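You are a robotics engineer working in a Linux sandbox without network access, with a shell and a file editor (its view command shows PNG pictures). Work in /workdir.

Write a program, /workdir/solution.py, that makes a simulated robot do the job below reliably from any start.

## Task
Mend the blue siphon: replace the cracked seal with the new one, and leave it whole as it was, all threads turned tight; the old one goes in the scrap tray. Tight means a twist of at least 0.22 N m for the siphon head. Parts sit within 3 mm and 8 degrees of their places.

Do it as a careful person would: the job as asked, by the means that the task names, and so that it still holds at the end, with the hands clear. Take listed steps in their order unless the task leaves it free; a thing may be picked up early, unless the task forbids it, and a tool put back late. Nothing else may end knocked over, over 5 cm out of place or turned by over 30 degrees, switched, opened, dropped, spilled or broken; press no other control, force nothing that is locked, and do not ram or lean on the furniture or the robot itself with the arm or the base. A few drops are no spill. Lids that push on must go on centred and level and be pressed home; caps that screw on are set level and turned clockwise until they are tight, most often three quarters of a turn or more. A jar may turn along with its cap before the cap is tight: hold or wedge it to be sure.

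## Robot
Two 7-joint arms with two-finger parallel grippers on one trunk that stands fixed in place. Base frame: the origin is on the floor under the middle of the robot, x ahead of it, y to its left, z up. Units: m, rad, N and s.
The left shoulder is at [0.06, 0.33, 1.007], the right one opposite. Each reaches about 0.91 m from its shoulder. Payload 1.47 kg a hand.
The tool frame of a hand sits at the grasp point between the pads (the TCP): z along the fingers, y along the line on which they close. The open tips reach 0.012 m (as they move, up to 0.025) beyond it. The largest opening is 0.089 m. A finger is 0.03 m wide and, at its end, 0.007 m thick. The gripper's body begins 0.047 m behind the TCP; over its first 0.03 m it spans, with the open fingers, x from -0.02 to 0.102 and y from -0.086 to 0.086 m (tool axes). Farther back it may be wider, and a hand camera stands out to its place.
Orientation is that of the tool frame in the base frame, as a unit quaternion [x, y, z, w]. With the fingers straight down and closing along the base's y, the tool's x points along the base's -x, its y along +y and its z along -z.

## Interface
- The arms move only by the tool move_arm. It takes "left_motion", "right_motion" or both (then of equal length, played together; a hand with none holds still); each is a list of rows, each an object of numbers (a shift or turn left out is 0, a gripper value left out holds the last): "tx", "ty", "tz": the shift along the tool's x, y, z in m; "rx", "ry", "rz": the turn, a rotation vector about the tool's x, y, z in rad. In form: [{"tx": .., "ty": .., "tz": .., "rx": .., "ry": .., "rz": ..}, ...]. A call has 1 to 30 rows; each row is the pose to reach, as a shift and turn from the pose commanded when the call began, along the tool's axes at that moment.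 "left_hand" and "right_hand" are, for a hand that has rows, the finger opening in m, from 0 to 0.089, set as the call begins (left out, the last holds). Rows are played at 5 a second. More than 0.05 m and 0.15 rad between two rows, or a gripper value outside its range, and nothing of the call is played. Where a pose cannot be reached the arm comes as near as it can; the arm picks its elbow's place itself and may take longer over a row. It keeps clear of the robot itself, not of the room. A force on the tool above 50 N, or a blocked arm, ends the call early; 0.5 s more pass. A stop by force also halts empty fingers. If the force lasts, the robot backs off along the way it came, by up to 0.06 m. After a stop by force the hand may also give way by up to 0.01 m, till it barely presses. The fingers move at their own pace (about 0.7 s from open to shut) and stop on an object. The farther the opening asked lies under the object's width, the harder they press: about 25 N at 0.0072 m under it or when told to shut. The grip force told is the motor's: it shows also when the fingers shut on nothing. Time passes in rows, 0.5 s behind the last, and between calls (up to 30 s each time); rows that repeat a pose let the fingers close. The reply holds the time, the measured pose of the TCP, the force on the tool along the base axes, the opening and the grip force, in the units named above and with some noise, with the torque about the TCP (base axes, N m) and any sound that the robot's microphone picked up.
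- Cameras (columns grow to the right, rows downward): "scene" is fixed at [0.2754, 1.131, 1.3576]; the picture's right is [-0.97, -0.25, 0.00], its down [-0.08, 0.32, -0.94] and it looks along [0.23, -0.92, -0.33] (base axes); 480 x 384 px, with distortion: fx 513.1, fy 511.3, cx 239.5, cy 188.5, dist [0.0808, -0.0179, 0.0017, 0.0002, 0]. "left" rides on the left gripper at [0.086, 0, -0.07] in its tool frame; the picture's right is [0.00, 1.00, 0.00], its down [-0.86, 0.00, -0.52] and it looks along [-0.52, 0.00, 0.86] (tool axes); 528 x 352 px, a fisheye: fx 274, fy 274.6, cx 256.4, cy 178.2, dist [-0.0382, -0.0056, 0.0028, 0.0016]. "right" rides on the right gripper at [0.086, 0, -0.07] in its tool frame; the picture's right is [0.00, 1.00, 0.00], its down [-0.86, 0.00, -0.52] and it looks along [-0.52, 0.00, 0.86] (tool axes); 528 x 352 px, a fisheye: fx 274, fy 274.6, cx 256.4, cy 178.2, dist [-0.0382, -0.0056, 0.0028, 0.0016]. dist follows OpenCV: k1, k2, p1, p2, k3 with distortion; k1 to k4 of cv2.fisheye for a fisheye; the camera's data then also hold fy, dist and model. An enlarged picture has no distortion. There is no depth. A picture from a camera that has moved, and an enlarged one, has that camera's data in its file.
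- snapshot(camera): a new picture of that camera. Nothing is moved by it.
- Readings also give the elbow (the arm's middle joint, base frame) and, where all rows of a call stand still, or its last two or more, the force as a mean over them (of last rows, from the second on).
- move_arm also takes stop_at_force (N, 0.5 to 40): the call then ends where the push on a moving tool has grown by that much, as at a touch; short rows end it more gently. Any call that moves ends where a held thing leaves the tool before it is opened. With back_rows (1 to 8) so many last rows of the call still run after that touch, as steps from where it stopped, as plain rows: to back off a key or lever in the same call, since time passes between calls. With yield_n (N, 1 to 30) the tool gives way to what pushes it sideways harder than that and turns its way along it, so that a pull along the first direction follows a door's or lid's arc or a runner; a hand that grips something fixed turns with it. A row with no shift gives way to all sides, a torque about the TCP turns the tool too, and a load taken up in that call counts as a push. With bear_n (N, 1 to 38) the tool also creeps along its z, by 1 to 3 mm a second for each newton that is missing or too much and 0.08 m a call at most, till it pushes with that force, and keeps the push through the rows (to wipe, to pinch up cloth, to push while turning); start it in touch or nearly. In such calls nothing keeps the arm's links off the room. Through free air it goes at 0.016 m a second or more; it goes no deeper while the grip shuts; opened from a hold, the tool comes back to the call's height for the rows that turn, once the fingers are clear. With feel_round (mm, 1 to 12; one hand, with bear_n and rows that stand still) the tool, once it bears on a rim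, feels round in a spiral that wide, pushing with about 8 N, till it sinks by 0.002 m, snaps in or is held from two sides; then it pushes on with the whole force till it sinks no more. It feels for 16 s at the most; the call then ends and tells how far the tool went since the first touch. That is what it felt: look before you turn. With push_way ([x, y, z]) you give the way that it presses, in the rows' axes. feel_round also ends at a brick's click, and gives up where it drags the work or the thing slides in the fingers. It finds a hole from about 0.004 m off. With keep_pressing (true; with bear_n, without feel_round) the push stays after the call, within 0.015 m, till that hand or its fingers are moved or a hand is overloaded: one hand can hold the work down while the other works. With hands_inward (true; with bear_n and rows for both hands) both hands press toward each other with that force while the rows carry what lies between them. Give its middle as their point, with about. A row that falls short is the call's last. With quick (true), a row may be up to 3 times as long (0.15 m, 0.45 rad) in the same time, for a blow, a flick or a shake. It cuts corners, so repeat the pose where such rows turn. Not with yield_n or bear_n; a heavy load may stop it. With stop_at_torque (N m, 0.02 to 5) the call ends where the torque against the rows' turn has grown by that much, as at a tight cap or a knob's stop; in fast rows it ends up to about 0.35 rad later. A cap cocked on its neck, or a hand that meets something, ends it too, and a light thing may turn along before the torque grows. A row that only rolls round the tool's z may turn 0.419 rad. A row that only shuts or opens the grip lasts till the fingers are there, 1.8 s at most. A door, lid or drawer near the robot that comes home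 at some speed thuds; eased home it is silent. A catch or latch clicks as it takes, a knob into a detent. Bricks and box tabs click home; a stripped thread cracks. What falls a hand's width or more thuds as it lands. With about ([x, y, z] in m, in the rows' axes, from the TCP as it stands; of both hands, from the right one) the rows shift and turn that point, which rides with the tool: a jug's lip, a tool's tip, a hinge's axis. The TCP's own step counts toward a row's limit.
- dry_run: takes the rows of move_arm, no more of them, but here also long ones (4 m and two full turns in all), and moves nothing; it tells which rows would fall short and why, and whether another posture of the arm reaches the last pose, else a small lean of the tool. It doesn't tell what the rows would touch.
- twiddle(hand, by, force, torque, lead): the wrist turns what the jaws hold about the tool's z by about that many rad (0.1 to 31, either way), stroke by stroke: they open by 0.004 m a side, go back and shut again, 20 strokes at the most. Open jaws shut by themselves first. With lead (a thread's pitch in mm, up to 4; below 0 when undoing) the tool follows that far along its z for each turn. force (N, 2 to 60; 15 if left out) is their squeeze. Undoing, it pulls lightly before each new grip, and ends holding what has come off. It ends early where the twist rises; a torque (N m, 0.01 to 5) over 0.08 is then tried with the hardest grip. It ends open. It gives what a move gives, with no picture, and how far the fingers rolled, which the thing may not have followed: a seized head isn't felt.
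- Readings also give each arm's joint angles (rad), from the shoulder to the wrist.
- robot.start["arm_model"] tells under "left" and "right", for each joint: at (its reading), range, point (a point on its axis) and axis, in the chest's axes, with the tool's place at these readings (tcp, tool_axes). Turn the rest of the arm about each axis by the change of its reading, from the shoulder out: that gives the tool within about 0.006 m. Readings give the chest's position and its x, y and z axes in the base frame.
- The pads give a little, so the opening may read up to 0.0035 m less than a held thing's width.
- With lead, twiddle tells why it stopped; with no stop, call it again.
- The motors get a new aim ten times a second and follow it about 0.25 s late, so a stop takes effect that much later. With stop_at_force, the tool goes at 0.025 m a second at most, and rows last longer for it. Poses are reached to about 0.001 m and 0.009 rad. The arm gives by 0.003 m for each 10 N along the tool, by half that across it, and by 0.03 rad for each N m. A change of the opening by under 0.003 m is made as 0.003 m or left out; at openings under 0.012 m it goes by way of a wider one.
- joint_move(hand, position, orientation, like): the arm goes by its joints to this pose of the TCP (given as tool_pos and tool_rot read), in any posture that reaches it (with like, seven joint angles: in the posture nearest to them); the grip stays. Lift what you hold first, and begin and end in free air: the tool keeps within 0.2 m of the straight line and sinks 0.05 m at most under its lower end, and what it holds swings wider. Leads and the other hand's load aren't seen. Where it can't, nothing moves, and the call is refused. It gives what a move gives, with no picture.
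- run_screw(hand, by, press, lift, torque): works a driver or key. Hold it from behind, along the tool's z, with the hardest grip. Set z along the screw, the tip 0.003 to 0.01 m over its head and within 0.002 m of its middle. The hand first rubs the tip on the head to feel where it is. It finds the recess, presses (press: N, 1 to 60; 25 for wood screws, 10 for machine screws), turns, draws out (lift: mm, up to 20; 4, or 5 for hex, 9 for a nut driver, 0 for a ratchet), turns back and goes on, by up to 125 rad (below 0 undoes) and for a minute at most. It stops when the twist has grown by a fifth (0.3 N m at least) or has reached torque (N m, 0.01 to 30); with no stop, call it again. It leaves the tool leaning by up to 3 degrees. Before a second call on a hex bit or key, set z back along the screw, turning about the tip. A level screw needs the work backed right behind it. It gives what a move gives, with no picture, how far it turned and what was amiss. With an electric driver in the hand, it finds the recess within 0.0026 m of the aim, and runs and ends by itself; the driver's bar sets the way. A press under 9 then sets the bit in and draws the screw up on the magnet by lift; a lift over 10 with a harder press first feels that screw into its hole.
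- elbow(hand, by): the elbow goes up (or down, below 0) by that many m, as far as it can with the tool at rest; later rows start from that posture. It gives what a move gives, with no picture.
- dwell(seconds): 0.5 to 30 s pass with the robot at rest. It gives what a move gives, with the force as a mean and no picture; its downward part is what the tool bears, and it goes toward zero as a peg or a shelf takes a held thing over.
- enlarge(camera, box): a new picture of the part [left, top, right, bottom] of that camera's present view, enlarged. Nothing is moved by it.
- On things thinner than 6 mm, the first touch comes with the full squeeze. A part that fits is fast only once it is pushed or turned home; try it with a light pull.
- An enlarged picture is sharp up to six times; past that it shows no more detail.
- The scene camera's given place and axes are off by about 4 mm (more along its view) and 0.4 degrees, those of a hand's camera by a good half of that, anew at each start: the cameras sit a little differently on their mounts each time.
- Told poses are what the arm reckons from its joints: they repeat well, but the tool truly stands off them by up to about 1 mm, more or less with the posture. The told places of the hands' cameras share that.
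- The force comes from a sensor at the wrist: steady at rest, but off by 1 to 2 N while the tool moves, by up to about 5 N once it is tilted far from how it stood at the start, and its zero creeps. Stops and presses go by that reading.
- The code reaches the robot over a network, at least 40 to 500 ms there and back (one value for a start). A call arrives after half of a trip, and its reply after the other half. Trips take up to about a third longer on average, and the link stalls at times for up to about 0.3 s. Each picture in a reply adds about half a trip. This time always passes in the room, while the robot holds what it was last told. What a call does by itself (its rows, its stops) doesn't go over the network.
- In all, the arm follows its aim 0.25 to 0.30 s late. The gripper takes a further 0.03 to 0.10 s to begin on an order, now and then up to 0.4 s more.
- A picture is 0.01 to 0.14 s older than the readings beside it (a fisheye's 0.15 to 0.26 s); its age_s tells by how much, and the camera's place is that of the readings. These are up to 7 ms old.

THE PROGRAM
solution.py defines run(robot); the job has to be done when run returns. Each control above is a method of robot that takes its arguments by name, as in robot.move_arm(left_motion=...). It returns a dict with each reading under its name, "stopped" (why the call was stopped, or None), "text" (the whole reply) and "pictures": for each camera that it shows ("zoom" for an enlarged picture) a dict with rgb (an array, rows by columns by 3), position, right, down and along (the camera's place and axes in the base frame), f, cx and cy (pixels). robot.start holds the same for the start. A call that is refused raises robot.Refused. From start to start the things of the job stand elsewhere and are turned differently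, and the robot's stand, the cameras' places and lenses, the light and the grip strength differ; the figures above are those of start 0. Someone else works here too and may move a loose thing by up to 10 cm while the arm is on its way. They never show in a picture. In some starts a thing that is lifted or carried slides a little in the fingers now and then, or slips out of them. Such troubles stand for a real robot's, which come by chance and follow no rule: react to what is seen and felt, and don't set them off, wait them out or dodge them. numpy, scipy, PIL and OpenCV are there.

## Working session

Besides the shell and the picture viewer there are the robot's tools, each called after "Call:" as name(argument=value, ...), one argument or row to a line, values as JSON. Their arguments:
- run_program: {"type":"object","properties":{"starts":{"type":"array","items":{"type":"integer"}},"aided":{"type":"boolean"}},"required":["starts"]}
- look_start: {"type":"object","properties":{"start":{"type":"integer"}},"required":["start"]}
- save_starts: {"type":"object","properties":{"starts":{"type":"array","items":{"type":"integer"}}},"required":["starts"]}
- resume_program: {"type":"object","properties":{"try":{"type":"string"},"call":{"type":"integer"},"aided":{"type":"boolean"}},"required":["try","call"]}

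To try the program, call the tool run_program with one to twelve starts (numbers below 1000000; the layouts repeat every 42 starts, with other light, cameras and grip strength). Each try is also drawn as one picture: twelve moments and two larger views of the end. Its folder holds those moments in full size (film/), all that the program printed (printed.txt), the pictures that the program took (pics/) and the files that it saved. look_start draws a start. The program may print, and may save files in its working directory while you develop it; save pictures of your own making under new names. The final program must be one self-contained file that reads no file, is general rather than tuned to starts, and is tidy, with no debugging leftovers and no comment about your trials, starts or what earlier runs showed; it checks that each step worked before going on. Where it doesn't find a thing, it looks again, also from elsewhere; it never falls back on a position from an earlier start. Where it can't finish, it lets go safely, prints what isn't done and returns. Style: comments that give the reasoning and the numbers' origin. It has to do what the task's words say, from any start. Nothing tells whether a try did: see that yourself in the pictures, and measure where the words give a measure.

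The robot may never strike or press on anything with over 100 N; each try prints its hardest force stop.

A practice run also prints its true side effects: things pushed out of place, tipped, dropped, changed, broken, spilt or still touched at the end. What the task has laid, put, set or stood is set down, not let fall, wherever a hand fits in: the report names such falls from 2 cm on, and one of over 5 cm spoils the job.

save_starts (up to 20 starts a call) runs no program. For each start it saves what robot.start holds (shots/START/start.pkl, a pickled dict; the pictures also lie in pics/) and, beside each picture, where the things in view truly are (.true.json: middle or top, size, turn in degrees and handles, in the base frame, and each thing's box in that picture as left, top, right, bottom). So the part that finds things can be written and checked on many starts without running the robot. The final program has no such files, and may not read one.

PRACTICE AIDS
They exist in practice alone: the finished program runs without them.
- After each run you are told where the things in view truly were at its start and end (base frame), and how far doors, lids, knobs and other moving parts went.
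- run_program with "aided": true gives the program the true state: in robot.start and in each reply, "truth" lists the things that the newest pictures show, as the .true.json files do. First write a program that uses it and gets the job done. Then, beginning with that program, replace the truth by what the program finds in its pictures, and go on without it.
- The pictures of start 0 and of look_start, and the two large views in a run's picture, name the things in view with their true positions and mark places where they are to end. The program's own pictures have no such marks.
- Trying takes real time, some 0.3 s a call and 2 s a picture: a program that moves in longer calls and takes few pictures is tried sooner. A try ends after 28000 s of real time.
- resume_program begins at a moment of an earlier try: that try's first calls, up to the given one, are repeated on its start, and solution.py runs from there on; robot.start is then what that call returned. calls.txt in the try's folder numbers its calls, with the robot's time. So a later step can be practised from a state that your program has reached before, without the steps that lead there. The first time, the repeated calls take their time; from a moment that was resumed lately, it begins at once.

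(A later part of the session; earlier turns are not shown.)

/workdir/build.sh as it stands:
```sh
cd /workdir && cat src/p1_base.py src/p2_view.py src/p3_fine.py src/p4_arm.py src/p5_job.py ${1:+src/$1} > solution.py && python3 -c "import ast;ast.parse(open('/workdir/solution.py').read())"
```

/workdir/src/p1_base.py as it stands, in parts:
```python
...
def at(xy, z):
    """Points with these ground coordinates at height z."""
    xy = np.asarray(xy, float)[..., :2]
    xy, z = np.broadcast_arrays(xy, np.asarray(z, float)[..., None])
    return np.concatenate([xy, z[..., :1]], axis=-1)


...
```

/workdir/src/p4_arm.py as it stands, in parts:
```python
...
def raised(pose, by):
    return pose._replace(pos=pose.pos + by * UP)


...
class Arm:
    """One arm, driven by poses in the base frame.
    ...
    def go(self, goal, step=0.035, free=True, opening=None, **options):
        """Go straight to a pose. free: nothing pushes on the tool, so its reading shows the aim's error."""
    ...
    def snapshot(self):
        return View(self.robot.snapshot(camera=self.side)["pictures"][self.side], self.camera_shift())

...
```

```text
   put new seal on flask stopped True short by 1.1 xy err [0.1 0.2] [-0.47 -0.45  0.54]
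171 r new seal left yaw -317 tilt 0 [0.642, -0.077, 0.92] y -76.0 t 0 off [0. 0.]  fl -121.0
174 r valve top yaw -301 tilt 0 [0.524, -0.152, 0.752] y -124.0 t 0 off [-0. -0.]  fl -121.0
178 r valve hover yaw -299 tilt 0 [0.524, -0.152, 0.752] y -124.0 t 0 off [0. 0.]  fl -121.0
182 r valve gripped yaw -299 tilt 0 [0.524, -0.152, 0.753] y -124.0 t 1 off [0. 0.]  intool [ 0.2  0.3 21.1] w 0.0208 fl -121.0
  ! 184 right stopped in row 3 (right hand): the held thing left the tool; the commanded pose is now the measured one []
DROPPED valve call 184 at [ 0.5241 -0.152   0.814 ] w 0.0125
  lies {'name': 'brass valve', 'centre': [0.524, -0.152, 0.752], 'size': [0.021, 0.021, 0.025], 'yaw': -126.0, 'tilt': 0, 'foot_top_z': [0.74, 0.765]}
193 r valve top yaw -301 tilt 0 [0.524, -0.152, 0.752] y -126.0 t 0 off [0. 0.]  fl -121.0

start 36: the program ran to its end; ended at 188 s after 90 calls; force stops 0; side effects: none; picture: runs/015_start36/film.png
truly, at the start (base frame, m): siphon flask middle [0.4, 0.14, 0.829], turned -56.0 degrees; new seal middle [0.489, 0.0, 0.753], turned -127.0 degrees; siphon head middle [0.401, 0.139, 0.938], turned -56.0 degrees; scrap top [0.59, 0.205, 0.744], turned -90.0 degrees; spares dish middle [0.489, 0.0, 0.746], turned -127.0 degrees; grate bar middle [0.384, -0.23, 0.757], turned 0.0 degrees; grate bar middle [0.42, -0.23, 0.757], turned 0.0 degrees
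truly, at the end (base frame, m): siphon flask middle [0.401, 0.139, 0.829], turned -55.0 degrees; new seal middle [0.489, 0.0, 0.753], turned -127.0 degrees; siphon head middle [0.401, 0.139, 0.947], turned -39.0 degrees; scrap top [0.59, 0.205, 0.744], turned -90.0 degrees; spares dish middle [0.489, 0.0, 0.746], turned -127.0 degrees; scrap tray middle [0.59, 0.205, 0.754], turned -90.0 degrees; firebrick middle [0.378, -0.383, 0.751], turned 0.0 degrees; firebrick middle [0.378, -0.469, 0.751], turned 0.0 degrees; grate bar middle [0.42, -0.23, 0.757], turned 0.0 degrees; grate bar middle [0.456, -0.23, 0.757], turned 0.0 degrees; grate bar middle [0.384, -0.23, 0.757], turned 0.0 degrees; grate bar middle [0.492, -0.23, 0.757], turned 0.0 degrees; grate bar middle [0.528, -0.23, 0.757], turned 0.0 degrees; bar rest middle [0.51, -0.23, 0.746], turned -90.0 degrees; grate bar middle [0.564, -0.23, 0.757], turned 0.0 degrees
6 l head top yaw 179 tilt 0 [0.401, 0.139, 0.938] y -56.0 t 0 off [ 5. -5.]  fl -56.0
9 l head top yaw -1 tilt 0 [0.401, 0.139, 0.938] y -56.0 t 0 off [ 5. -5.]  fl -56.0
13 l head top yaw -1 tilt 0 [0.401, 0.139, 0.938] y -56.0 t 0 off [0. 0.]  fl -56.0
18 l head top yaw -1 tilt 0 [0.401, 0.139, 0.938] y -56.0 t 0 off [0. 0.]  fl -56.0
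81 l head gripped yaw 319 tilt 0 [0.402, 0.139, 0.951] y -41.0 t 0 off [1. 0.]  intool [-1.2  0.3  7.9] w 0.0488 fl -55.0
  ! 82 left stopped in row 10 (left hand): the held thing left the tool; the commanded pose is now the measured one []
DROPPED head call 82 at [0.401  0.1393 1.0046] w 0.0356
  lies {'name': 'siphon head', 'centre': [0.401, 0.139, 0.947], 'size': [0.117, 0.052, 0.07], 'yaw': -39.0, 'tilt': 0, 'foot_top_z': [0.912, 0.982]}
90 l head top yaw 299 tilt 0 [0.401, 0.139, 0.947] y -39.0 t 0 off [0. 0.]  fl -55.0

start 37: the program ran to its end; ended at 390 s after 247 calls; force stops 0; side effects: none; picture: runs/015_start37/film.png
truly, at the start (base frame, m): siphon flask middle [0.606, -0.12, 0.829], turned -78.0 degrees; new seal middle [0.691, -0.256, 0.753], turned -76.0 degrees; siphon head middle [0.606, -0.121, 0.938], turned -78.0 degrees; scrap top [0.756, -0.096, 0.744], turned 99.0 degrees
truly, at the end (base frame, m): siphon flask middle [0.613, -0.121, 0.829], turned -81.0 degrees; new seal middle [0.614, -0.121, 0.92], turned -88.0 degrees; siphon head middle [0.632, -0.115, 0.949], turned -171.0 degrees; cracked seal middle [0.758, -0.092, 0.753], turned 158.0 degrees; scrap top [0.756, -0.096, 0.744], turned 99.0 degrees
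05, -0.12, 0.92] y -73.0 t 0 off [0. 0.]  fl -79.0
167 r valve top yaw -163 tilt 0 [0.555, -0.251, 0.752] y -81.0 t 0 off [-1.  1.]  fl -79.0
169 r valve hover yaw -161 tilt 0 [0.555, -0.251, 0.752] y -81.0 t 0 off [0. 0.]  fl -79.0
173 r valve gripped yaw -161 tilt 0 [0.554, -0.25, 0.753] y -81.0 t 1 off [-1.  1.]  intool [-0.5 -1.2 20.7] w 0.0207 fl -79.0
176 r valve lifted yaw -161 tilt 0 [0.555, -0.251, 0.793] y -81.0 t 1 off [0. 0.]  intool [ 0.3 -0.6 21. ] w 0.0207 fl -79.0
178 r new seal top yaw -161 tilt 0 [0.605, -0.12, 0.92] y -73.0 t 0 off [0. 0.]  fl -79.0
180 r valve carried yaw -159 tilt 0 [0.605, -0.119, 0.975] y -79.0 t 1 off [0. 1.]  intool [-0.  -0.8 21.5] w 0.0207 fl -79.0
   put valve on flask stopped True short by 0.3 xy err [0.3 0. ] [ 0.13 -0.19  0.78]
187 r valve left yaw -159 tilt 0 [0.605, -0.119, 0.936] y -79.0 t 0 off [0. 1.]  fl -79.0
191 r head top yaw -158 tilt 0 [0.576, 0.012, 0.775] y -37.0 t 0 off [-0. -0.]  fl -79.0
194 r head hover yaw -37 tilt 0 [0.576, 0.012, 0.775] y -37.0 t 0 off [0. 0.]  fl -79.0
198 r head gripped yaw -37 tilt 0 [0.576, 0.013, 0.775] y -38.0 t 0 off [0. 1.]  intool [0.8 0.4 8.3] w 0.0488 fl -79.0
201 r head lifted yaw -37 tilt 0 [0.575, 0.012, 0.814] y -37.0 t 0 off [-1.  0.]  intool [ 0.9 -0.   8.4] w 0.0488 fl -79.0
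205 r valve top yaw -81 tilt 0 [0.605, -0.119, 0.936] y -79.0 t 0 off [0. 1.]  fl -79.0
209 r head carried yaw -84 tilt 0 [0.605, -0.118, 1.001] y -84.0 t 0 off [0. 1.]  intool [ 0.5 -0.3  8.4] w 0.0488 fl -79.0
   put head on flask stopped True short by 7.5 xy err [-0.1  0. ] [ 0.4  -0.25  0.65]
216 r head left yaw -84 tilt 0 [0.613, -0.104, 0.949] y -78.0 t 32 off [ 8. 15.]  fl -79.0
218 r head top yaw -81 tilt 0 [0.613, -0.104, 0.949] y -78.0 t 32 off [ 8. 15.]  fl -79.0
220 r head top yaw -80 tilt 0 [0.613, -0.104, 0.949] y -78.0 t 32 off [0. 0.]  fl -79.0
224 r head top yaw -80 tilt 0 [0.613, -0.104, 0.949] y -78.0 t 32 off [0. 0.]  fl -79.0
229 r head top yaw -80 tilt 0 [0.624, -0.104, 0.949] y -78.0 t 33 off [11.  0.]  fl -80.0
  ! 236 right stopped in row 11 (right hand): the torque grew by the amount asked; the commanded pose is now the measured one []
   turned 78 [ 0.    0.03 -0.01] stopped in row 11 (right hand): the torque grew by the amount asked; the commanded pose is now the measured one
244 r head top yaw -160 tilt 0 [0.632, -0.115, 0.949] y -171.0 t 31 off [  8. -11.]  fl -81.0
246 r head top yaw -151 tilt 0 [0.632, -0.115, 0.949] y -171.0 t 31 off [0. 0.]  fl -81.0
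```

```bash
cd /workdir
grep -n "carried" runs/015_start8/printed.txt | cut -c1-120
cat > src/x_tol.py <<'E'

np.set_printoptions(precision=2, suppress=True, linewidth=220)
def run(robot):
    arm=Arm(robot,'left'); p0=arm.pose
    KIND='KINDX'
    seat={'head':0.954,'valve':0.9565,'seal':0.9445}[KIND]
    base=p0._replace(pos=at(p0.pos,seat))
    arm.go(raised(base,0.012),step=0.005)
    out=[]
    for ax in (0,1):
        for d in (0,0.5,-0.5,1,-1,1.5,-1.5,2,-2,2.5,-2.5):
            p=base._replace(pos=base.pos+np.eye(3)[ax]*d/1000)
            arm.go(raised(p,0.013)); arm.go(raised(p,0.0095),step=0.002)
            a=arm.pos.copy()
            st=arm.go(raised(p,-0.003),step=0.0007,free=False,stop_at_force=2)
            out.append((ax,d,*((a-base.pos)[:2]*1000),*((arm.pos-base.pos)*1000)))
            arm.go(raised(p,0.013),step=0.003,free=False)
    with open('tol.txt','w') as f:
        for o in sorted(out): f.write(str(np.array(o))+'\n')
    t={t['name']:t for t in robot.snapshot(camera='scene')['truth']}; print(t['siphon flask']['centre'],arm.width)
E
sed 's/KINDX/head/' src/x_tol.py > src/x.py; sh build.sh x.py
```

```text
6:86 l head carried yaw 272 tilt 0 [0.512, -0.165, 0.829] y -87.0 t 0 off [-0. -1.]  intool [-0.6  0.   9.2] w 0.0488 fl
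13:109 l valve carried yaw 266 tilt 0 [0.504, 0.136, 0.793] y -102.0 t 0 off [-0. -0.]  intool [-0.6 -0.2 20.5] w 0.0207
20:132 l cracked seal carried yaw 296 tilt -4 [0.713, 0.036, 0.793] y -74.0 t 0 off [ 1. -0.]  intool [-0.6  0.5 25.5] w
28:160 l new seal carried yaw 170 tilt 0 [0.561, 0.044, 0.96] y -111.0 t 0 off [0. 0.]  intool [-0.3 -0.3 25. ] w 0.0275
36:186 l valve carried yaw 270 tilt 0 [0.562, 0.043, 0.976] y -98.0 t 0 off [ 1. -1.]  intool [-1.2  0.7 20.5] w 0.0207 
44:212 l head carried yaw 255 tilt 0 [0.561, 0.043, 1.001] y -105.0 t 0 off [0. 0.]  intool [-0.1  0.2  8.1] w 0.0488 fl
```

Call:
resume_program(
  try="015_start8",
  call=211,
  aided=true,
)

```text
start 8: the program ran to its end; ended at 463 s after 90 calls; force stops 0; side effects: ss head is still touched; picture: runs/016_start8/film.png
truly, at the start (base frame, m): siphon flask middle [0.562, 0.044, 0.829], turned -99.0 degrees; new seal middle [0.625, -0.095, 0.753], turned -107.0 degrees; siphon head middle [0.562, 0.043, 0.938], turned -99.0 degrees; scrap top [0.716, 0.032, 0.744], turned -80.0 degrees
truly, at the end (base frame, m): siphon flask middle [0.557, 0.045, 0.829], turned -98.0 degrees; new seal middle [0.558, 0.044, 0.922], turned -109.0 degrees; siphon head middle [0.561, 0.041, 0.959], turned -105.0 degrees; cracked seal middle [0.712, 0.035, 0.753], turned -74.0 degrees; scrap top [0.716, 0.032, 0.744], turned -80.0 degrees; scrap tray middle [0.716, 0.032, 0.754], turned -80.0 degrees; spares dish middle [0.624, -0.095, 0.746], turned -107.0 degrees; grate bar middle [0.57, -0.33, 0.757], turned 0.0 degrees; grate bar middle [0.534, -0.33, 0.757], turned 0.0 degrees; grate bar middle [0.606, -0.33, 0.757], turned 0.0 degrees; grate bar middle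 [0.642, -0.33, 0.757], turned 0.0 degrees; siphon leaflet middle [0.972, -0.048, 0.873], turned -87.0 degrees; grate bar middle [0.678, -0.33, 0.757], turned 0.0 degrees; bar rest middle [0.66, -0.33, 0.746], turned -90.0 degrees
[0.557, 0.045, 0.829] 0.0488
```

```bash
cd /workdir && cat runs/016_start8/tol.txt; sed 's/KINDX/valve/' src/x_tol.py > src/x.py; sh build.sh x.py
```

```text
[ 0.  -2.5 -2.4 -0.2 -2.3 -0.3  7.4]
[ 0.  -2.  -2.  -0.9 -2.2  0.4  1.6]
[ 0.  -1.5 -1.7  0.1 -1.5 -0.1  7.1]
[ 0.  -1.  -1.2 -0.3 -1.2 -0.4  7.4]
[ 0.  -0.5 -0.4  0.4 -0.3  0.6  7.2]
[ 0.   0.   0.6 -0.3 -0.3  0.1  1.3]
[0.  0.5 0.5 0.1 0.6 0.1 7.3]
[ 0.   1.   0.7  0.   1.1 -0.3  7.2]
[ 0.   1.5  1.3 -0.3  1.9  0.   7.4]
[ 0.   2.   2.1 -0.6  1.9  0.6  7.4]
[ 0.   2.5  2.   0.   1.6 -0.1  7.4]
[ 1.  -2.5  0.  -2.  -0.1 -2.6  7.5]
[ 1.  -2.  -0.3 -1.5  0.2 -2.3  9. ]
[ 1.  -1.5  0.1 -1.3 -0.2 -1.6  7.5]
[ 1.  -1.  -0.2 -1.2  0.3 -0.6  7.2]
[ 1.  -0.5  0.3 -0.7 -0.2 -0.3  7.5]
[ 1.   0.  -0.2  0.  -0.4  0.1  7.2]
[1.  0.5 0.2 0.2 0.  0.5 7.8]
[ 1.   1.  -0.3  0.6  0.1  1.   7.6]
[ 1.   1.5 -0.1  2.1 -0.1  1.1  7.6]
[1.  2.  0.6 2.1 0.5 1.9 7.5]
[ 1.   2.5 -0.1  2.5  0.1  2.4  7.2]
```

Call:
resume_program(
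  try="015_start8",
  call=185,
  aided=true,
)

```text
start 8: the program ran to its end; ended at 461 s after 90 calls; force stops 0; side effects: ss valve is still touched; picture: runs/017_start8/film.png
truly, at the start (base frame, m): siphon flask middle [0.562, 0.044, 0.829], turned -99.0 degrees; new seal middle [0.625, -0.095, 0.753], turned -107.0 degrees; siphon head middle [0.562, 0.043, 0.938], turned -99.0 degrees; scrap top [0.716, 0.032, 0.744], turned -80.0 degrees
truly, at the end (base frame, m): siphon flask middle [0.561, 0.044, 0.829], turned -98.0 degrees; new seal middle [0.561, 0.044, 0.92], turned -109.0 degrees; brass valve middle [0.561, 0.04, 0.949], turned -98.0 degrees; siphon head middle [0.512, -0.165, 0.775], turned -87.0 degrees; cracked seal middle [0.712, 0.035, 0.753], turned -74.0 degrees; scrap top [0.716, 0.032, 0.744], turned -80.0 degrees; scrap tray middle [0.716, 0.032, 0.754], turned -80.0 degrees; spares dish middle [0.624, -0.095, 0.746], turned -107.0 degrees; grate bar middle [0.57, -0.33, 0.757], turned 0.0 degrees; grate bar middle [0.534, -0.33, 0.757], turned 0.0 degrees; grate bar middle [0.606, -0.33, 0.757], turned 0.0 degrees; grate bar middle [0.642, -0.33, 0.757], turned 0.0 degrees; siphon leaflet middle [0.972, -0.048, 0.873], turned -87.0 degrees; grate bar middle [0.678, -0.33, 0.757], turned 0.0 degrees; bar rest middle [0.66, -0.33, 0.746], turned -90.0 degrees
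[0.561, 0.044, 0.829] 0.0207
```

```bash
cd /workdir && cat runs/017_start8/tol.txt
```

```text
[ 0.  -2.5 -2.8  0.1 -2.2  0.1  5.4]
[ 0.  -2.  -1.8 -0.5 -1.4  0.5 -0.2]
[ 0.  -1.5 -2.  -0.3 -1.5  0.3 -0.4]
[ 0.  -1.  -0.6  0.1 -0.9  0.4 -0.6]
[ 0.  -0.5 -0.5  0.3 -0.3 -0.2  4.7]
[ 0.   0.   0.2  0.2  0.2 -0.7  5.6]
[ 0.   0.5  0.7 -0.3  1.1  0.1  5.6]
[ 0.   1.   0.6  0.   1.7 -0.3  5.5]
[ 0.   1.5  0.8 -0.2  2.1 -0.5  5.3]
[ 0.   2.   1.9  0.1  1.8 -0.1  5.6]
[ 0.   2.5  2.1  0.3  2.8 -0.1  5.7]
[ 1.  -2.5  0.4 -2.2  0.3 -2.3  5.6]
[ 1.  -2.   0.2 -2.2  0.2 -1.9  5.6]
[ 1.  -1.5 -0.1 -1.8  0.3 -1.4  5.6]
[ 1.  -1.   0.9 -0.6  0.1 -1.5  5.5]
[ 1.  -0.5  0.3 -0.8  0.  -0.4 -0.3]
[1.  0.  0.  0.1 0.  0.  4.5]
[ 1.   0.5  0.3  0.8  0.1  0.2 -0.2]
[ 1.   1.  -0.2  1.2 -0.1  1.1 -0.5]
[ 1.   1.5 -0.3  1.7  0.1  1.9 -0.4]
[ 1.   2.   0.3  2.2 -0.4  1.9 -0.5]
[ 1.   2.5 -0.4  2.5 -0.3  2.  -0.4]
```

```bash
cd /workdir && ls && cat build.sh && wc -l src/*
```

```text
build.sh
cs.py
dev.py
e1.py
e2.py
e3.py
e4.py
e5.py
e6.py
e7.py
e8.py
geo.py
mk.sh
mont.py
my
pics
runs
shots
solution.py
src
start0
t1.py
t2.py
tab.py
cd /workdir && cat src/p1_base.py src/p2_view.py src/p3_fine.py src/p4_arm.py src/p5_job.py ${1:+src/$1} > solution.py && python3 -c "import ast;ast.parse(open('/workdir/solution.py').read())"
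   68 src/hooks_v1.py
   68 src/p1_base.py
  149 src/p2_view.py
    0 src/p3_fine.py
  202 src/p4_arm.py
  390 src/p5_job.py
   20 src/x.py
   20 src/x_tol.py
  917 total
```

```bash
cd /workdir && cat src/p1_base.py src/p2_view.py
```

```text
"""Mend the blue siphon: swap its cracked seal for the new one.

The head is unscrewed and set aside, the brass valve that stands in the seal is set aside, the cracked seal
goes into the scrap tray, and the siphon is put together again as its instruction board shows: seal (stem
down), valve, head. One hand holds the flask's neck while the other turns the head.

Lengths are in m, angles in rad, places in the base frame unless a comment says otherwise.
"""
from collections import namedtuple

import cv2
import numpy as np
from scipy.spatial.transform import Rotation

DEG = np.pi / 180
UP = np.array([0.0, 0.0, 1.0])

# ---------------------------------------------------------------------------------------------------------
# The things. Their sizes are measured on enlarged pictures of them; their places are always looked up.
# ---------------------------------------------------------------------------------------------------------
TABLE = 0.74                      # height of the table top
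LINER = 0.004                     # the floors of the dish and of the tray lie this much above it
FLASK_RADIUS = 0.042
NECK_GRIP = TABLE + 0.145         # the neck is bare from 0.126 to 0.163 up, and a finger is 0.03 wide
NECK_WIDTH = 0.042
RIM = TABLE + 0.178               # top of the flask's steel thread
PITCH = 0.003                     # of that thread
THREAD = 1074 * DEG               # from setting the head on until it takes 0.35 N m, as it did when found

# seat: height of the part's foot when it is home in the flask.
# top, radius: height over the foot, and radius, of the round edge by which the part is located.
# grip: the TCP's height over the foot. It keeps the finger tips 0.002 clear of what the part sits in.
# width: what the opening reads on the part. squeeze: the opening asked. gape: the opening on the way down.
Part = namedtuple("Part", "name seat top radius grip width squeeze gape")
HEAD = Part("head", TABLE + 0.163, 0.052, 0.0245, 0.042, 0.0486, 0.038, 0.076)
VALVE = Part("valve", TABLE + 0.183, 0.018, 0.0105, 0.0335, 0.0208, 0.012, 0.044)
OLD_SEAL = Part("cracked seal", TABLE + 0.171, 0.018, 0.017, 0.0335, 0.028, 0.022, 0.052)
NEW_SEAL = OLD_SEAL._replace(name="new seal")
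HEAD_REACH = 0.062                # lever and spout stand out this far from the head's axis


class Unfinished(Exception):
    """The job can't be taken any further; the message says why."""


def wrap(angle, period=2 * np.pi):
    return (angle + period / 2) % period - period / 2


def heading(angle):
    return np.array([np.cos(angle), np.sin(angle)])


def bearing(vector):
    return np.arctan2(vector[1], vector[0])


def at(xy, z):
    """Points with these ground coordinates at height z."""
    xy = np.asarray(xy, float)[..., :2]
    xy, z = np.broadcast_arrays(xy, np.asarray(z, float)[..., None])
    return np.concatenate([xy, z[..., :1]], axis=-1)


def apart(a, b):
    return float(np.hypot(a[0] - b[0], a[1] - b[1]))


# ---------------------------------------------------------------------------------------------------------
# Pictures
# ---------------------------------------------------------------------------------------------------------
# Hue range (degrees) and saturation range of each paint. Sun and shade change a paint's brightness tenfold
# but these only a little, so brightness is left out.
PAINTS = {
    "red": (-20, 21, 0.60, 1.0),
    "yellow": (33, 57, 0.60, 1.0),
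    "flask": (198, 234, 0.66, 1.0),
    "table": (183, 226, 0.20, 0.66),
}


def paint_mask(rgb, paint):
    hue, saturation, value = cv2.split(cv2.cvtColor(rgb.astype(np.float32) / 255, cv2.COLOR_RGB2HSV))
    low, high, pale, deep = PAINTS[paint]
    # Below 4 % of full brightness the grain decides the hue.
    return ((hue - low) % 360 <= high - low) & (saturation >= pale) & (saturation <= deep) & (value > 0.04)


class View:
    """A picture with its camera. shift corrects the camera's told place."""

    def __init__(self, picture, shift=(0.0, 0.0, 0.0)):
        self.picture = picture
        self.rgb = np.asarray(picture["rgb"])
        self.position = np.array(picture["position"], float) + shift
        u, _, vt = np.linalg.svd(np.array([picture["right"], picture["down"], picture["along"]], float).T)
        self.axes = u @ vt

    def project(self, points):
        """Pixels of points; those behind the camera come out far outside the picture."""
        x, y, z = np.moveaxis((np.asarray(points, float) - self.position) @ self.axes, -1, 0)
        model, k = self.picture.get("model"), self.picture.get("dist")
        if model == "fisheye":
            r = np.hypot(x, y) + 1e-12
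            t = np.arctan2(r, z)
            scale = t * (1 + k[0] * t**2 + k[1] * t**4 + k[2] * t**6 + k[3] * t**8) / r
            u, v, valid = x * scale, y * scale, t < 1.0          # the lens goes black beyond 1 rad
        else:
            valid = z > 0.5 * np.hypot(x, y)
            u, v = x / np.where(valid, z, 1), y / np.where(valid, z, 1)
            if model == "radial":
                r2 = u * u + v * v
                gain = 1 + k[0] * r2 + k[1] * r2**2 + k[4] * r2**3
                u, v = (u * gain + 2 * k[2] * u * v + k[3] * (r2 + 2 * u * u),
                        v * gain + k[2] * (r2 + 2 * v * v) + 2 * k[3] * u * v)
        f = self.picture["f"]
        pixels = np.stack([f * u + self.picture["cx"], self.picture.get("fy", f) * v + self.picture["cy"]], -1)
        return np.where(valid[..., None], pixels, -1e3)

    def sees(self, points):
        pixels = self.project(points)
        return ((pixels >= 0) & (pixels <= np.array(self.rgb.shape[1::-1]) - 1)).all(-1)

    def sample(self, points, image=None):
        """Values of the picture, or of an image made from it, at a 2-d array of points; 0 where unseen."""
        image = self.rgb if image is None else image
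        pixels = self.project(points).astype(np.float32)
        return cv2.remap(image.astype(np.float32), pixels[..., 0], pixels[..., 1], cv2.INTER_LINEAR)

    def share(self, paint, points):
        return self.sample(points, paint_mask(self.rgb, paint))


def square(centre, half, cell):
    """Ground coordinates of a square of cells: x grows along the first index, y along the second."""
    steps = np.arange(-half, half + cell / 2, cell)
    return np.stack(np.meshgrid(centre[0] + steps, centre[1] + steps, indexing="ij"), -1)


def ring_mean(image, inner, outer, cell):
    """For each cell, the image's mean between two distances from it."""
    distance = np.linalg.norm(square((0, 0), np.ceil(outer / cell) * cell, cell), axis=-1)
    kernel = ((distance >= inner) & (distance <= outer)).astype(np.float32)
    return cv2.filter2D(image.astype(np.float32), -1, kernel / kernel.sum(), borderType=cv2.BORDER_CONSTANT)


def peak(score, cells):
    index = np.unravel_index(np.argmax(score), score.shape)
    return cells[index], float(score[index])


# ---------------------------------------------------------------------------------------------------------
# Finding things from afar. Each view is laid onto level planes; a thing lies where the views agree.
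# ---------------------------------------------------------------------------------------------------------
CELL = 0.004
FIELD = square((0.58, 0.0), 0.42, CELL)         # all of the table that the arms can reach


def spot_flask(views):
    """The flask's axis: deep blue fills its body in every view, and ends at its sides."""
    score = np.zeros(FIELD.shape[:2])
    for view in views:
        blue = paint_mask(view.rgb, "flask")
        away = FIELD - view.position[:2]
        across = away[..., ::-1] * [-1, 1] / (np.linalg.norm(away, axis=-1, keepdims=True) + 1e-9)
        weights = {-0.055: -0.5, -0.03: 1, 0.0: 1, 0.03: 1, 0.055: -0.5}
        heights = (0.03, 0.05, 0.07, 0.09)
        seen = sum(weight * view.sample(at(FIELD + offset * across, TABLE + z), blue)
                   for offset, weight in weights.items() for z in heights) / (3 * len(heights))
        # The root favours a place that all views support over one that a single view fills.
        score += np.sqrt(np.clip(seen, 0, 1))
    place, best = peak(cv2.GaussianBlur(score, (0, 0), 1.5), FIELD)
    return place if best > 1.15 else None


def bare_table(views, flask):
    """Cells that show the table's paint in a view that isn't looking at them through the flask."""
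    votes = np.zeros(FIELD.shape[:2])
    for view in views:
        hidden = np.zeros(votes.shape, bool)
        for z in np.arange(0.0, 0.14, 0.02):
            crossing = FIELD + (view.position[:2] - FIELD) * z / (view.position[2] - TABLE)
            hidden |= np.linalg.norm(crossing - flask, axis=-1) < FLASK_RADIUS + 0.008
        votes += (view.share("table", at(FIELD, TABLE)) > 0.5) & ~hidden
    bare = cv2.morphologyEx((votes > 0).astype(np.uint8), cv2.MORPH_OPEN, np.ones((3, 3), np.uint8))
    labels = cv2.connectedComponents(bare, connectivity=4)[1]
    around = labels[(np.linalg.norm(FIELD - flask, axis=-1) < 0.15) & (bare > 0)]
    return labels == np.bincount(around).argmax() if around.size else bare > 0


def spot_board(bare):
    """The x of the instruction board's foot: behind it, only narrow strips of the table show."""
    widths = bare.sum(axis=1)
    rows = np.flatnonzero(widths > 0.4 * widths.max())
    return FIELD[rows[-1], 0, 0] - 0.02          # the board may stand askew by that much


def spot_tray(views, bare):
    """The middle of the yellow tray, which is 0.1 wide and 0.028 high."""
    yellow = [view.share("yellow", at(FIELD, TABLE + 0.014)) for view in views]
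    agreed = np.minimum(sum(yellow), 2) / 2
    score = ring_mean(agreed, 0, 0.05, CELL) - ring_mean(agreed, 0.07, 0.085, CELL)
    place, best = peak(score * (ring_mean(bare, 0.07, 0.1, CELL) > 0.2), FIELD)
    return place if best > 0.4 else None


def spot_new_seal(views, bare):
    """A red ring at table level, seen twice. The board's red drawings have no table around them."""
    scores = []
    for view in views:
        red = view.share("red", at(FIELD, TABLE + 0.016))
        scores.append(np.clip(ring_mean(red, 0, 0.017, CELL) - 2 * ring_mean(red, 0.028, 0.04, CELL), 0, 1))
    second = np.sort(scores, axis=0)[-2]
    place, best = peak(second * (ring_mean(bare, 0.05, 0.1, CELL) > 0.2), FIELD)
    return place if best > 0.3 else None
```

```bash
cd /workdir && cat src/p4_arm.py
```

```text
# ---------------------------------------------------------------------------------------------------------
# The arms
# ---------------------------------------------------------------------------------------------------------
# A pose of the TCP. At tilt 0 the fingers point down and the hand's camera looks along the bearing yaw;
# tilt leans the hand about the line on which the fingers close, so that a round part stays upright in them.
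# At tilt -90 degrees the fingers are level and point along yaw, with the camera underneath.
# yaw is not wrapped, because the last joint has only one turn: it says which way round the wrist is wound.
Pose = namedtuple("Pose", "pos yaw tilt")

CAMERA = np.array([0.086, 0.0, -0.07])      # in the tool frame
ARM_SPAN = 0.648                            # shoulder to wrist at full stretch, by robot.start["arm_model"]
WRIST_BACK, WRIST_SIDE = 0.247, 0.076       # the wrist lies so far behind the TCP and beside the tool's axis
ROW_TURN = 0.14                             # the rows' limit is 0.15 rad


def tool_axes(yaw, tilt=0.0):
    c, s = np.cos(yaw), np.sin(yaw)
    return np.array([[-c, -s, 0], [-s, c, 0], [0, 0, -1.0]]) @ Rotation.from_rotvec([0, tilt, 0]).as_matrix()


def raised(pose, by):
    return pose._replace(pos=pose.pos + by * UP)


def between(a, b, share):
    return Pose(*(x + (y - x) * share for x, y in zip(a, b)))


def tip_length(opening):
    """How far the finger tips reach beyond the TCP: they swing on links of 0.055, so 0.012 to 0.025."""
    return np.sqrt(0.055**2 - (opening / 2 - 0.009)**2) - 0.030


class Arm:
    """One arm, driven by poses in the base frame.

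    Rows count from the pose last commanded, which no reply tells. So that pose is reckoned here (aim_pos,
    aim_axes), and drawn toward the measured one after each free move: the next move then makes up for
    what friction and rounding have left over.
    """

    def __init__(self, robot, side):
        self.robot, self.side = robot, side
        self.sign = 1 if side == "left" else -1
        self.shoulder = np.array([0.06, 0.33 * self.sign, 1.007])
        self.read(robot.start)
        self.aim_pos, self.aim_axes = self.pos, self.axes
        self.opening = self.width
        self.pose = Pose(self.pos, self.wound(self.pos, self.measured_yaw(0.0)), 0.0)
        self.load = None            # the part in the fingers
        self.camera_error = None    # tool frame; known once the camera has seen a thing from two sides

    def read(self, reply):
        self.pos = np.array(reply[self.side + "_tool_pos"], float)
        self.axes = Rotation.from_quat(reply[self.side + "_tool_rot"]).as_matrix()
        self.force = np.array(reply.get(self.side + "_mean force", reply[self.side + "_contact_force"]), float)
        self.torque = np.array(reply[self.side + "_ft_torque"], float)
        self.width = reply[self.side + "_grip_width"]

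    def measured_yaw(self, near):
        return near + wrap(np.arctan2(-self.axes[0, 1], self.axes[1, 1]) - near)

    # What the arm can do ---------------------------------------------------------------------------------

    def yaw_range(self, pos, margin=20 * DEG):
        """The last joint stops where the camera comes round between the hand and the shoulder."""
        middle = bearing(pos - self.shoulder) + self.sign * np.pi
        return middle - np.pi + margin, middle + np.pi - margin

    def wound(self, pos, yaw):
        """The same yaw, as the wrist has to be wound for it."""
        middle = np.mean(self.yaw_range(pos))
        return middle + wrap(yaw - middle)

    def slack(self, pose):
        """How much farther the arm could stretch."""
        along = tool_axes(pose.yaw, pose.tilt)[:, 2]
        way = pose.pos - WRIST_BACK * along - self.shoulder
        lengthwise = way @ along
        return ARM_SPAN - np.hypot(lengthwise, np.linalg.norm(way - lengthwise * along) - WRIST_SIDE)

    def within_reach(self, pose):
        """The pose, drawn in toward the shoulder as far as the arm needs."""
        inward = at(heading(bearing(self.shoulder - pose.pos)), 0.0)
        for _ in range(3):
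            pose = pose._replace(pos=pose.pos + inward * max(0.0, 0.006 - self.slack(pose)))
        return pose

    # Moving ----------------------------------------------------------------------------------------------

    def play(self, poses, opening=None, **options):
        """One call of move_arm through these poses. Returns why it stopped early, or None."""
        rows = [np.r_[self.aim_axes.T @ (pose.pos - self.aim_pos),
                      Rotation.from_matrix(self.aim_axes.T @ tool_axes(pose.yaw, pose.tilt)).as_rotvec()]
                for pose in poses]
        options[self.side + "_motion"] = [dict(zip(("tx", "ty", "tz", "rx", "ry", "rz"), map(float, row)))
                                          for row in rows]
        if opening is not None:
            options[self.side + "_hand"] = self.opening = float(opening)
        reply = self.robot.move_arm(**options)
        self.read(reply)
        first, last = self.pose, poses[-1]
        stopped = reply["stopped"]
        if stopped or np.linalg.norm(self.pos - last.pos) > 0.008:
            yaw = self.measured_yaw((first.yaw + last.yaw) / 2)
            tilt = np.arctan2(self.axes[2, 0], -self.axes[2, 2])
            self.pose, self.aim_pos, self.aim_axes = Pose(self.pos, yaw, tilt), self.pos, self.axes
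            return stopped or "the arm fell short"
        self.pose, self.aim_pos, self.aim_axes = last, last.pos, tool_axes(last.yaw, last.tilt)
        return None

    def go(self, goal, step=0.035, free=True, opening=None, **options):
        """Go straight to a pose. free: nothing pushes on the tool, so its reading shows the aim's error."""
        start = self.pose
        turn = np.hypot(goal.yaw - start.yaw, goal.tilt - start.tilt)
        count = int(np.ceil(max(np.linalg.norm(goal.pos - start.pos) / step, turn / ROW_TURN, 1e-9)))
        poses = [self.within_reach(between(start, goal, i / count)) for i in range(1, count)] + [goal]
        # 20 rows turn by less than half a turn, beyond which a rotation vector is ambiguous.
        size = int(np.ceil(count / np.ceil(count / (20 if turn > 2.8 else 30))))
        for first in range(0, count, size):
            stopped = self.play(poses[first:first + size], opening if first == 0 else None, **options)
            if stopped:
                return stopped
        if free:
            self.aim_pos = self.aim_pos + 0.6 * (self.pos - self.aim_pos)
            error = Rotation.from_matrix(self.axes @ self.aim_axes.T).as_rotvec()
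            self.aim_axes = Rotation.from_rotvec(0.4 * error).as_matrix() @ self.aim_axes
        return None

    def fingers(self, opening, rows=4):
        """Set the opening with the arm at rest; the fingers need up to 1.1 s, four rows and the pause after."""
        still = [dict(tx=0.0)] * rows
        self.read(self.robot.move_arm(**{self.side + "_motion": still, self.side + "_hand": float(opening)}))
        self.opening = opening

    def feel(self):
        """The force on the tool, as a mean at rest."""
        self.read(self.robot.move_arm(**{self.side + "_motion": [dict(tx=0.0)] * 3}))
        return self.force

    # Looking ---------------------------------------------------------------------------------------------

    def camera_shift(self):
        return np.zeros(3) if self.camera_error is None else self.axes @ self.camera_error

    def snapshot(self):
        return View(self.robot.snapshot(camera=self.side)["pictures"][self.side], self.camera_shift())

    def close_up(self, point, radius):
        """An enlarged picture of a ball about this point, or None where the camera doesn't face it."""
        lens = dict(self.robot.start["pictures"][self.side])
        # The camera looks 31 degrees inward from the fingers' direction.
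        mount = np.array([[0, -0.856, -0.517], [1, 0, 0], [0, -0.517, 0.856]])
        lens["position"] = self.pos + self.axes @ CAMERA
        lens["right"], lens["down"], lens["along"] = (self.axes @ mount).T
        view = View(lens)
        if not view.sees(point):
            return None
        half = max(lens["f"] * radius / np.linalg.norm(point - view.position), 40)
        size = np.array(view.rgb.shape[1::-1])
        box = np.r_[np.maximum(view.project(point) - half, 0), np.minimum(view.project(point) + half, size)]
        reply = self.robot.enlarge(camera=self.side, box=[float(edge) for edge in box])
        return View(reply["pictures"]["zoom"], self.camera_shift())


# ---------------------------------------------------------------------------------------------------------
# Room for the hand
# ---------------------------------------------------------------------------------------------------------
Column = namedtuple("Column", "xy radius bottom top")

# Balls (x, y, z, radius in the tool frame) that cover the camera with its strut, the body and the wrist.
BODY_BALLS = [(*CAMERA, 0.026), (0.06, 0, -0.105, 0.02), (-0.045, 0, -0.13, 0.028), (0, 0, -0.2, 0.05),
              (0, 0, -0.25, 0.05)] + [(0, y, z, 0.042) for y in (-0.018, 0.018) for z in (-0.1, -0.15)]


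def hand_balls(opening, load=None, tips=True):
    """Balls that cover the hand and its load; without tips, only what lies behind the fingers."""
    balls = BODY_BALLS + [(0, side * (opening / 2 + 0.022), -0.06, 0.022) for side in (-1, 1)]
    if tips:
        for side in (-1, 1):
            balls.append((0, side * (opening / 2 + 0.012), -0.015, 0.017))
            balls += [(x, side * (opening / 2 + 0.005), tip_length(opening) - 0.008, 0.008) for x in (-0.008, 0.008)]
        if load is HEAD:
            balls += [(0, 0, 0.016, 0.031)] + [(x, 0, z, 0.018) for x in (-0.045, 0.045) for z in (-0.02, 0.005)]
        elif load:
            balls.append((0, 0, load.grip - load.radius, load.radius))
    return np.array(balls, float)


def clearance(poses, balls, columns, board):
    """For each pose, the least gap between the balls and the columns or the instruction board."""
    centres = np.array([pose.pos + balls[:, :3] @ tool_axes(pose.yaw, pose.tilt).T for pose in poses])
    # The board's foot runs across the table at x = board; it leans back by more than 25 degrees.
    gaps = (board - centres[..., 0]) * np.cos(25 * DEG) + (centres[..., 2] - TABLE) * np.sin(25 * DEG)
    for column in columns:
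        beside = np.linalg.norm(centres[..., :2] - column.xy, axis=-1) - column.radius
        over = np.maximum(centres[..., 2] - column.top, column.bottom - centres[..., 2])
        outside = np.hypot(np.maximum(beside, 0), np.maximum(over, 0))
        gaps = np.minimum(gaps, outside + np.minimum(np.maximum(beside, over), 0))
    return (gaps - balls[:, 3]).min(axis=1)
```

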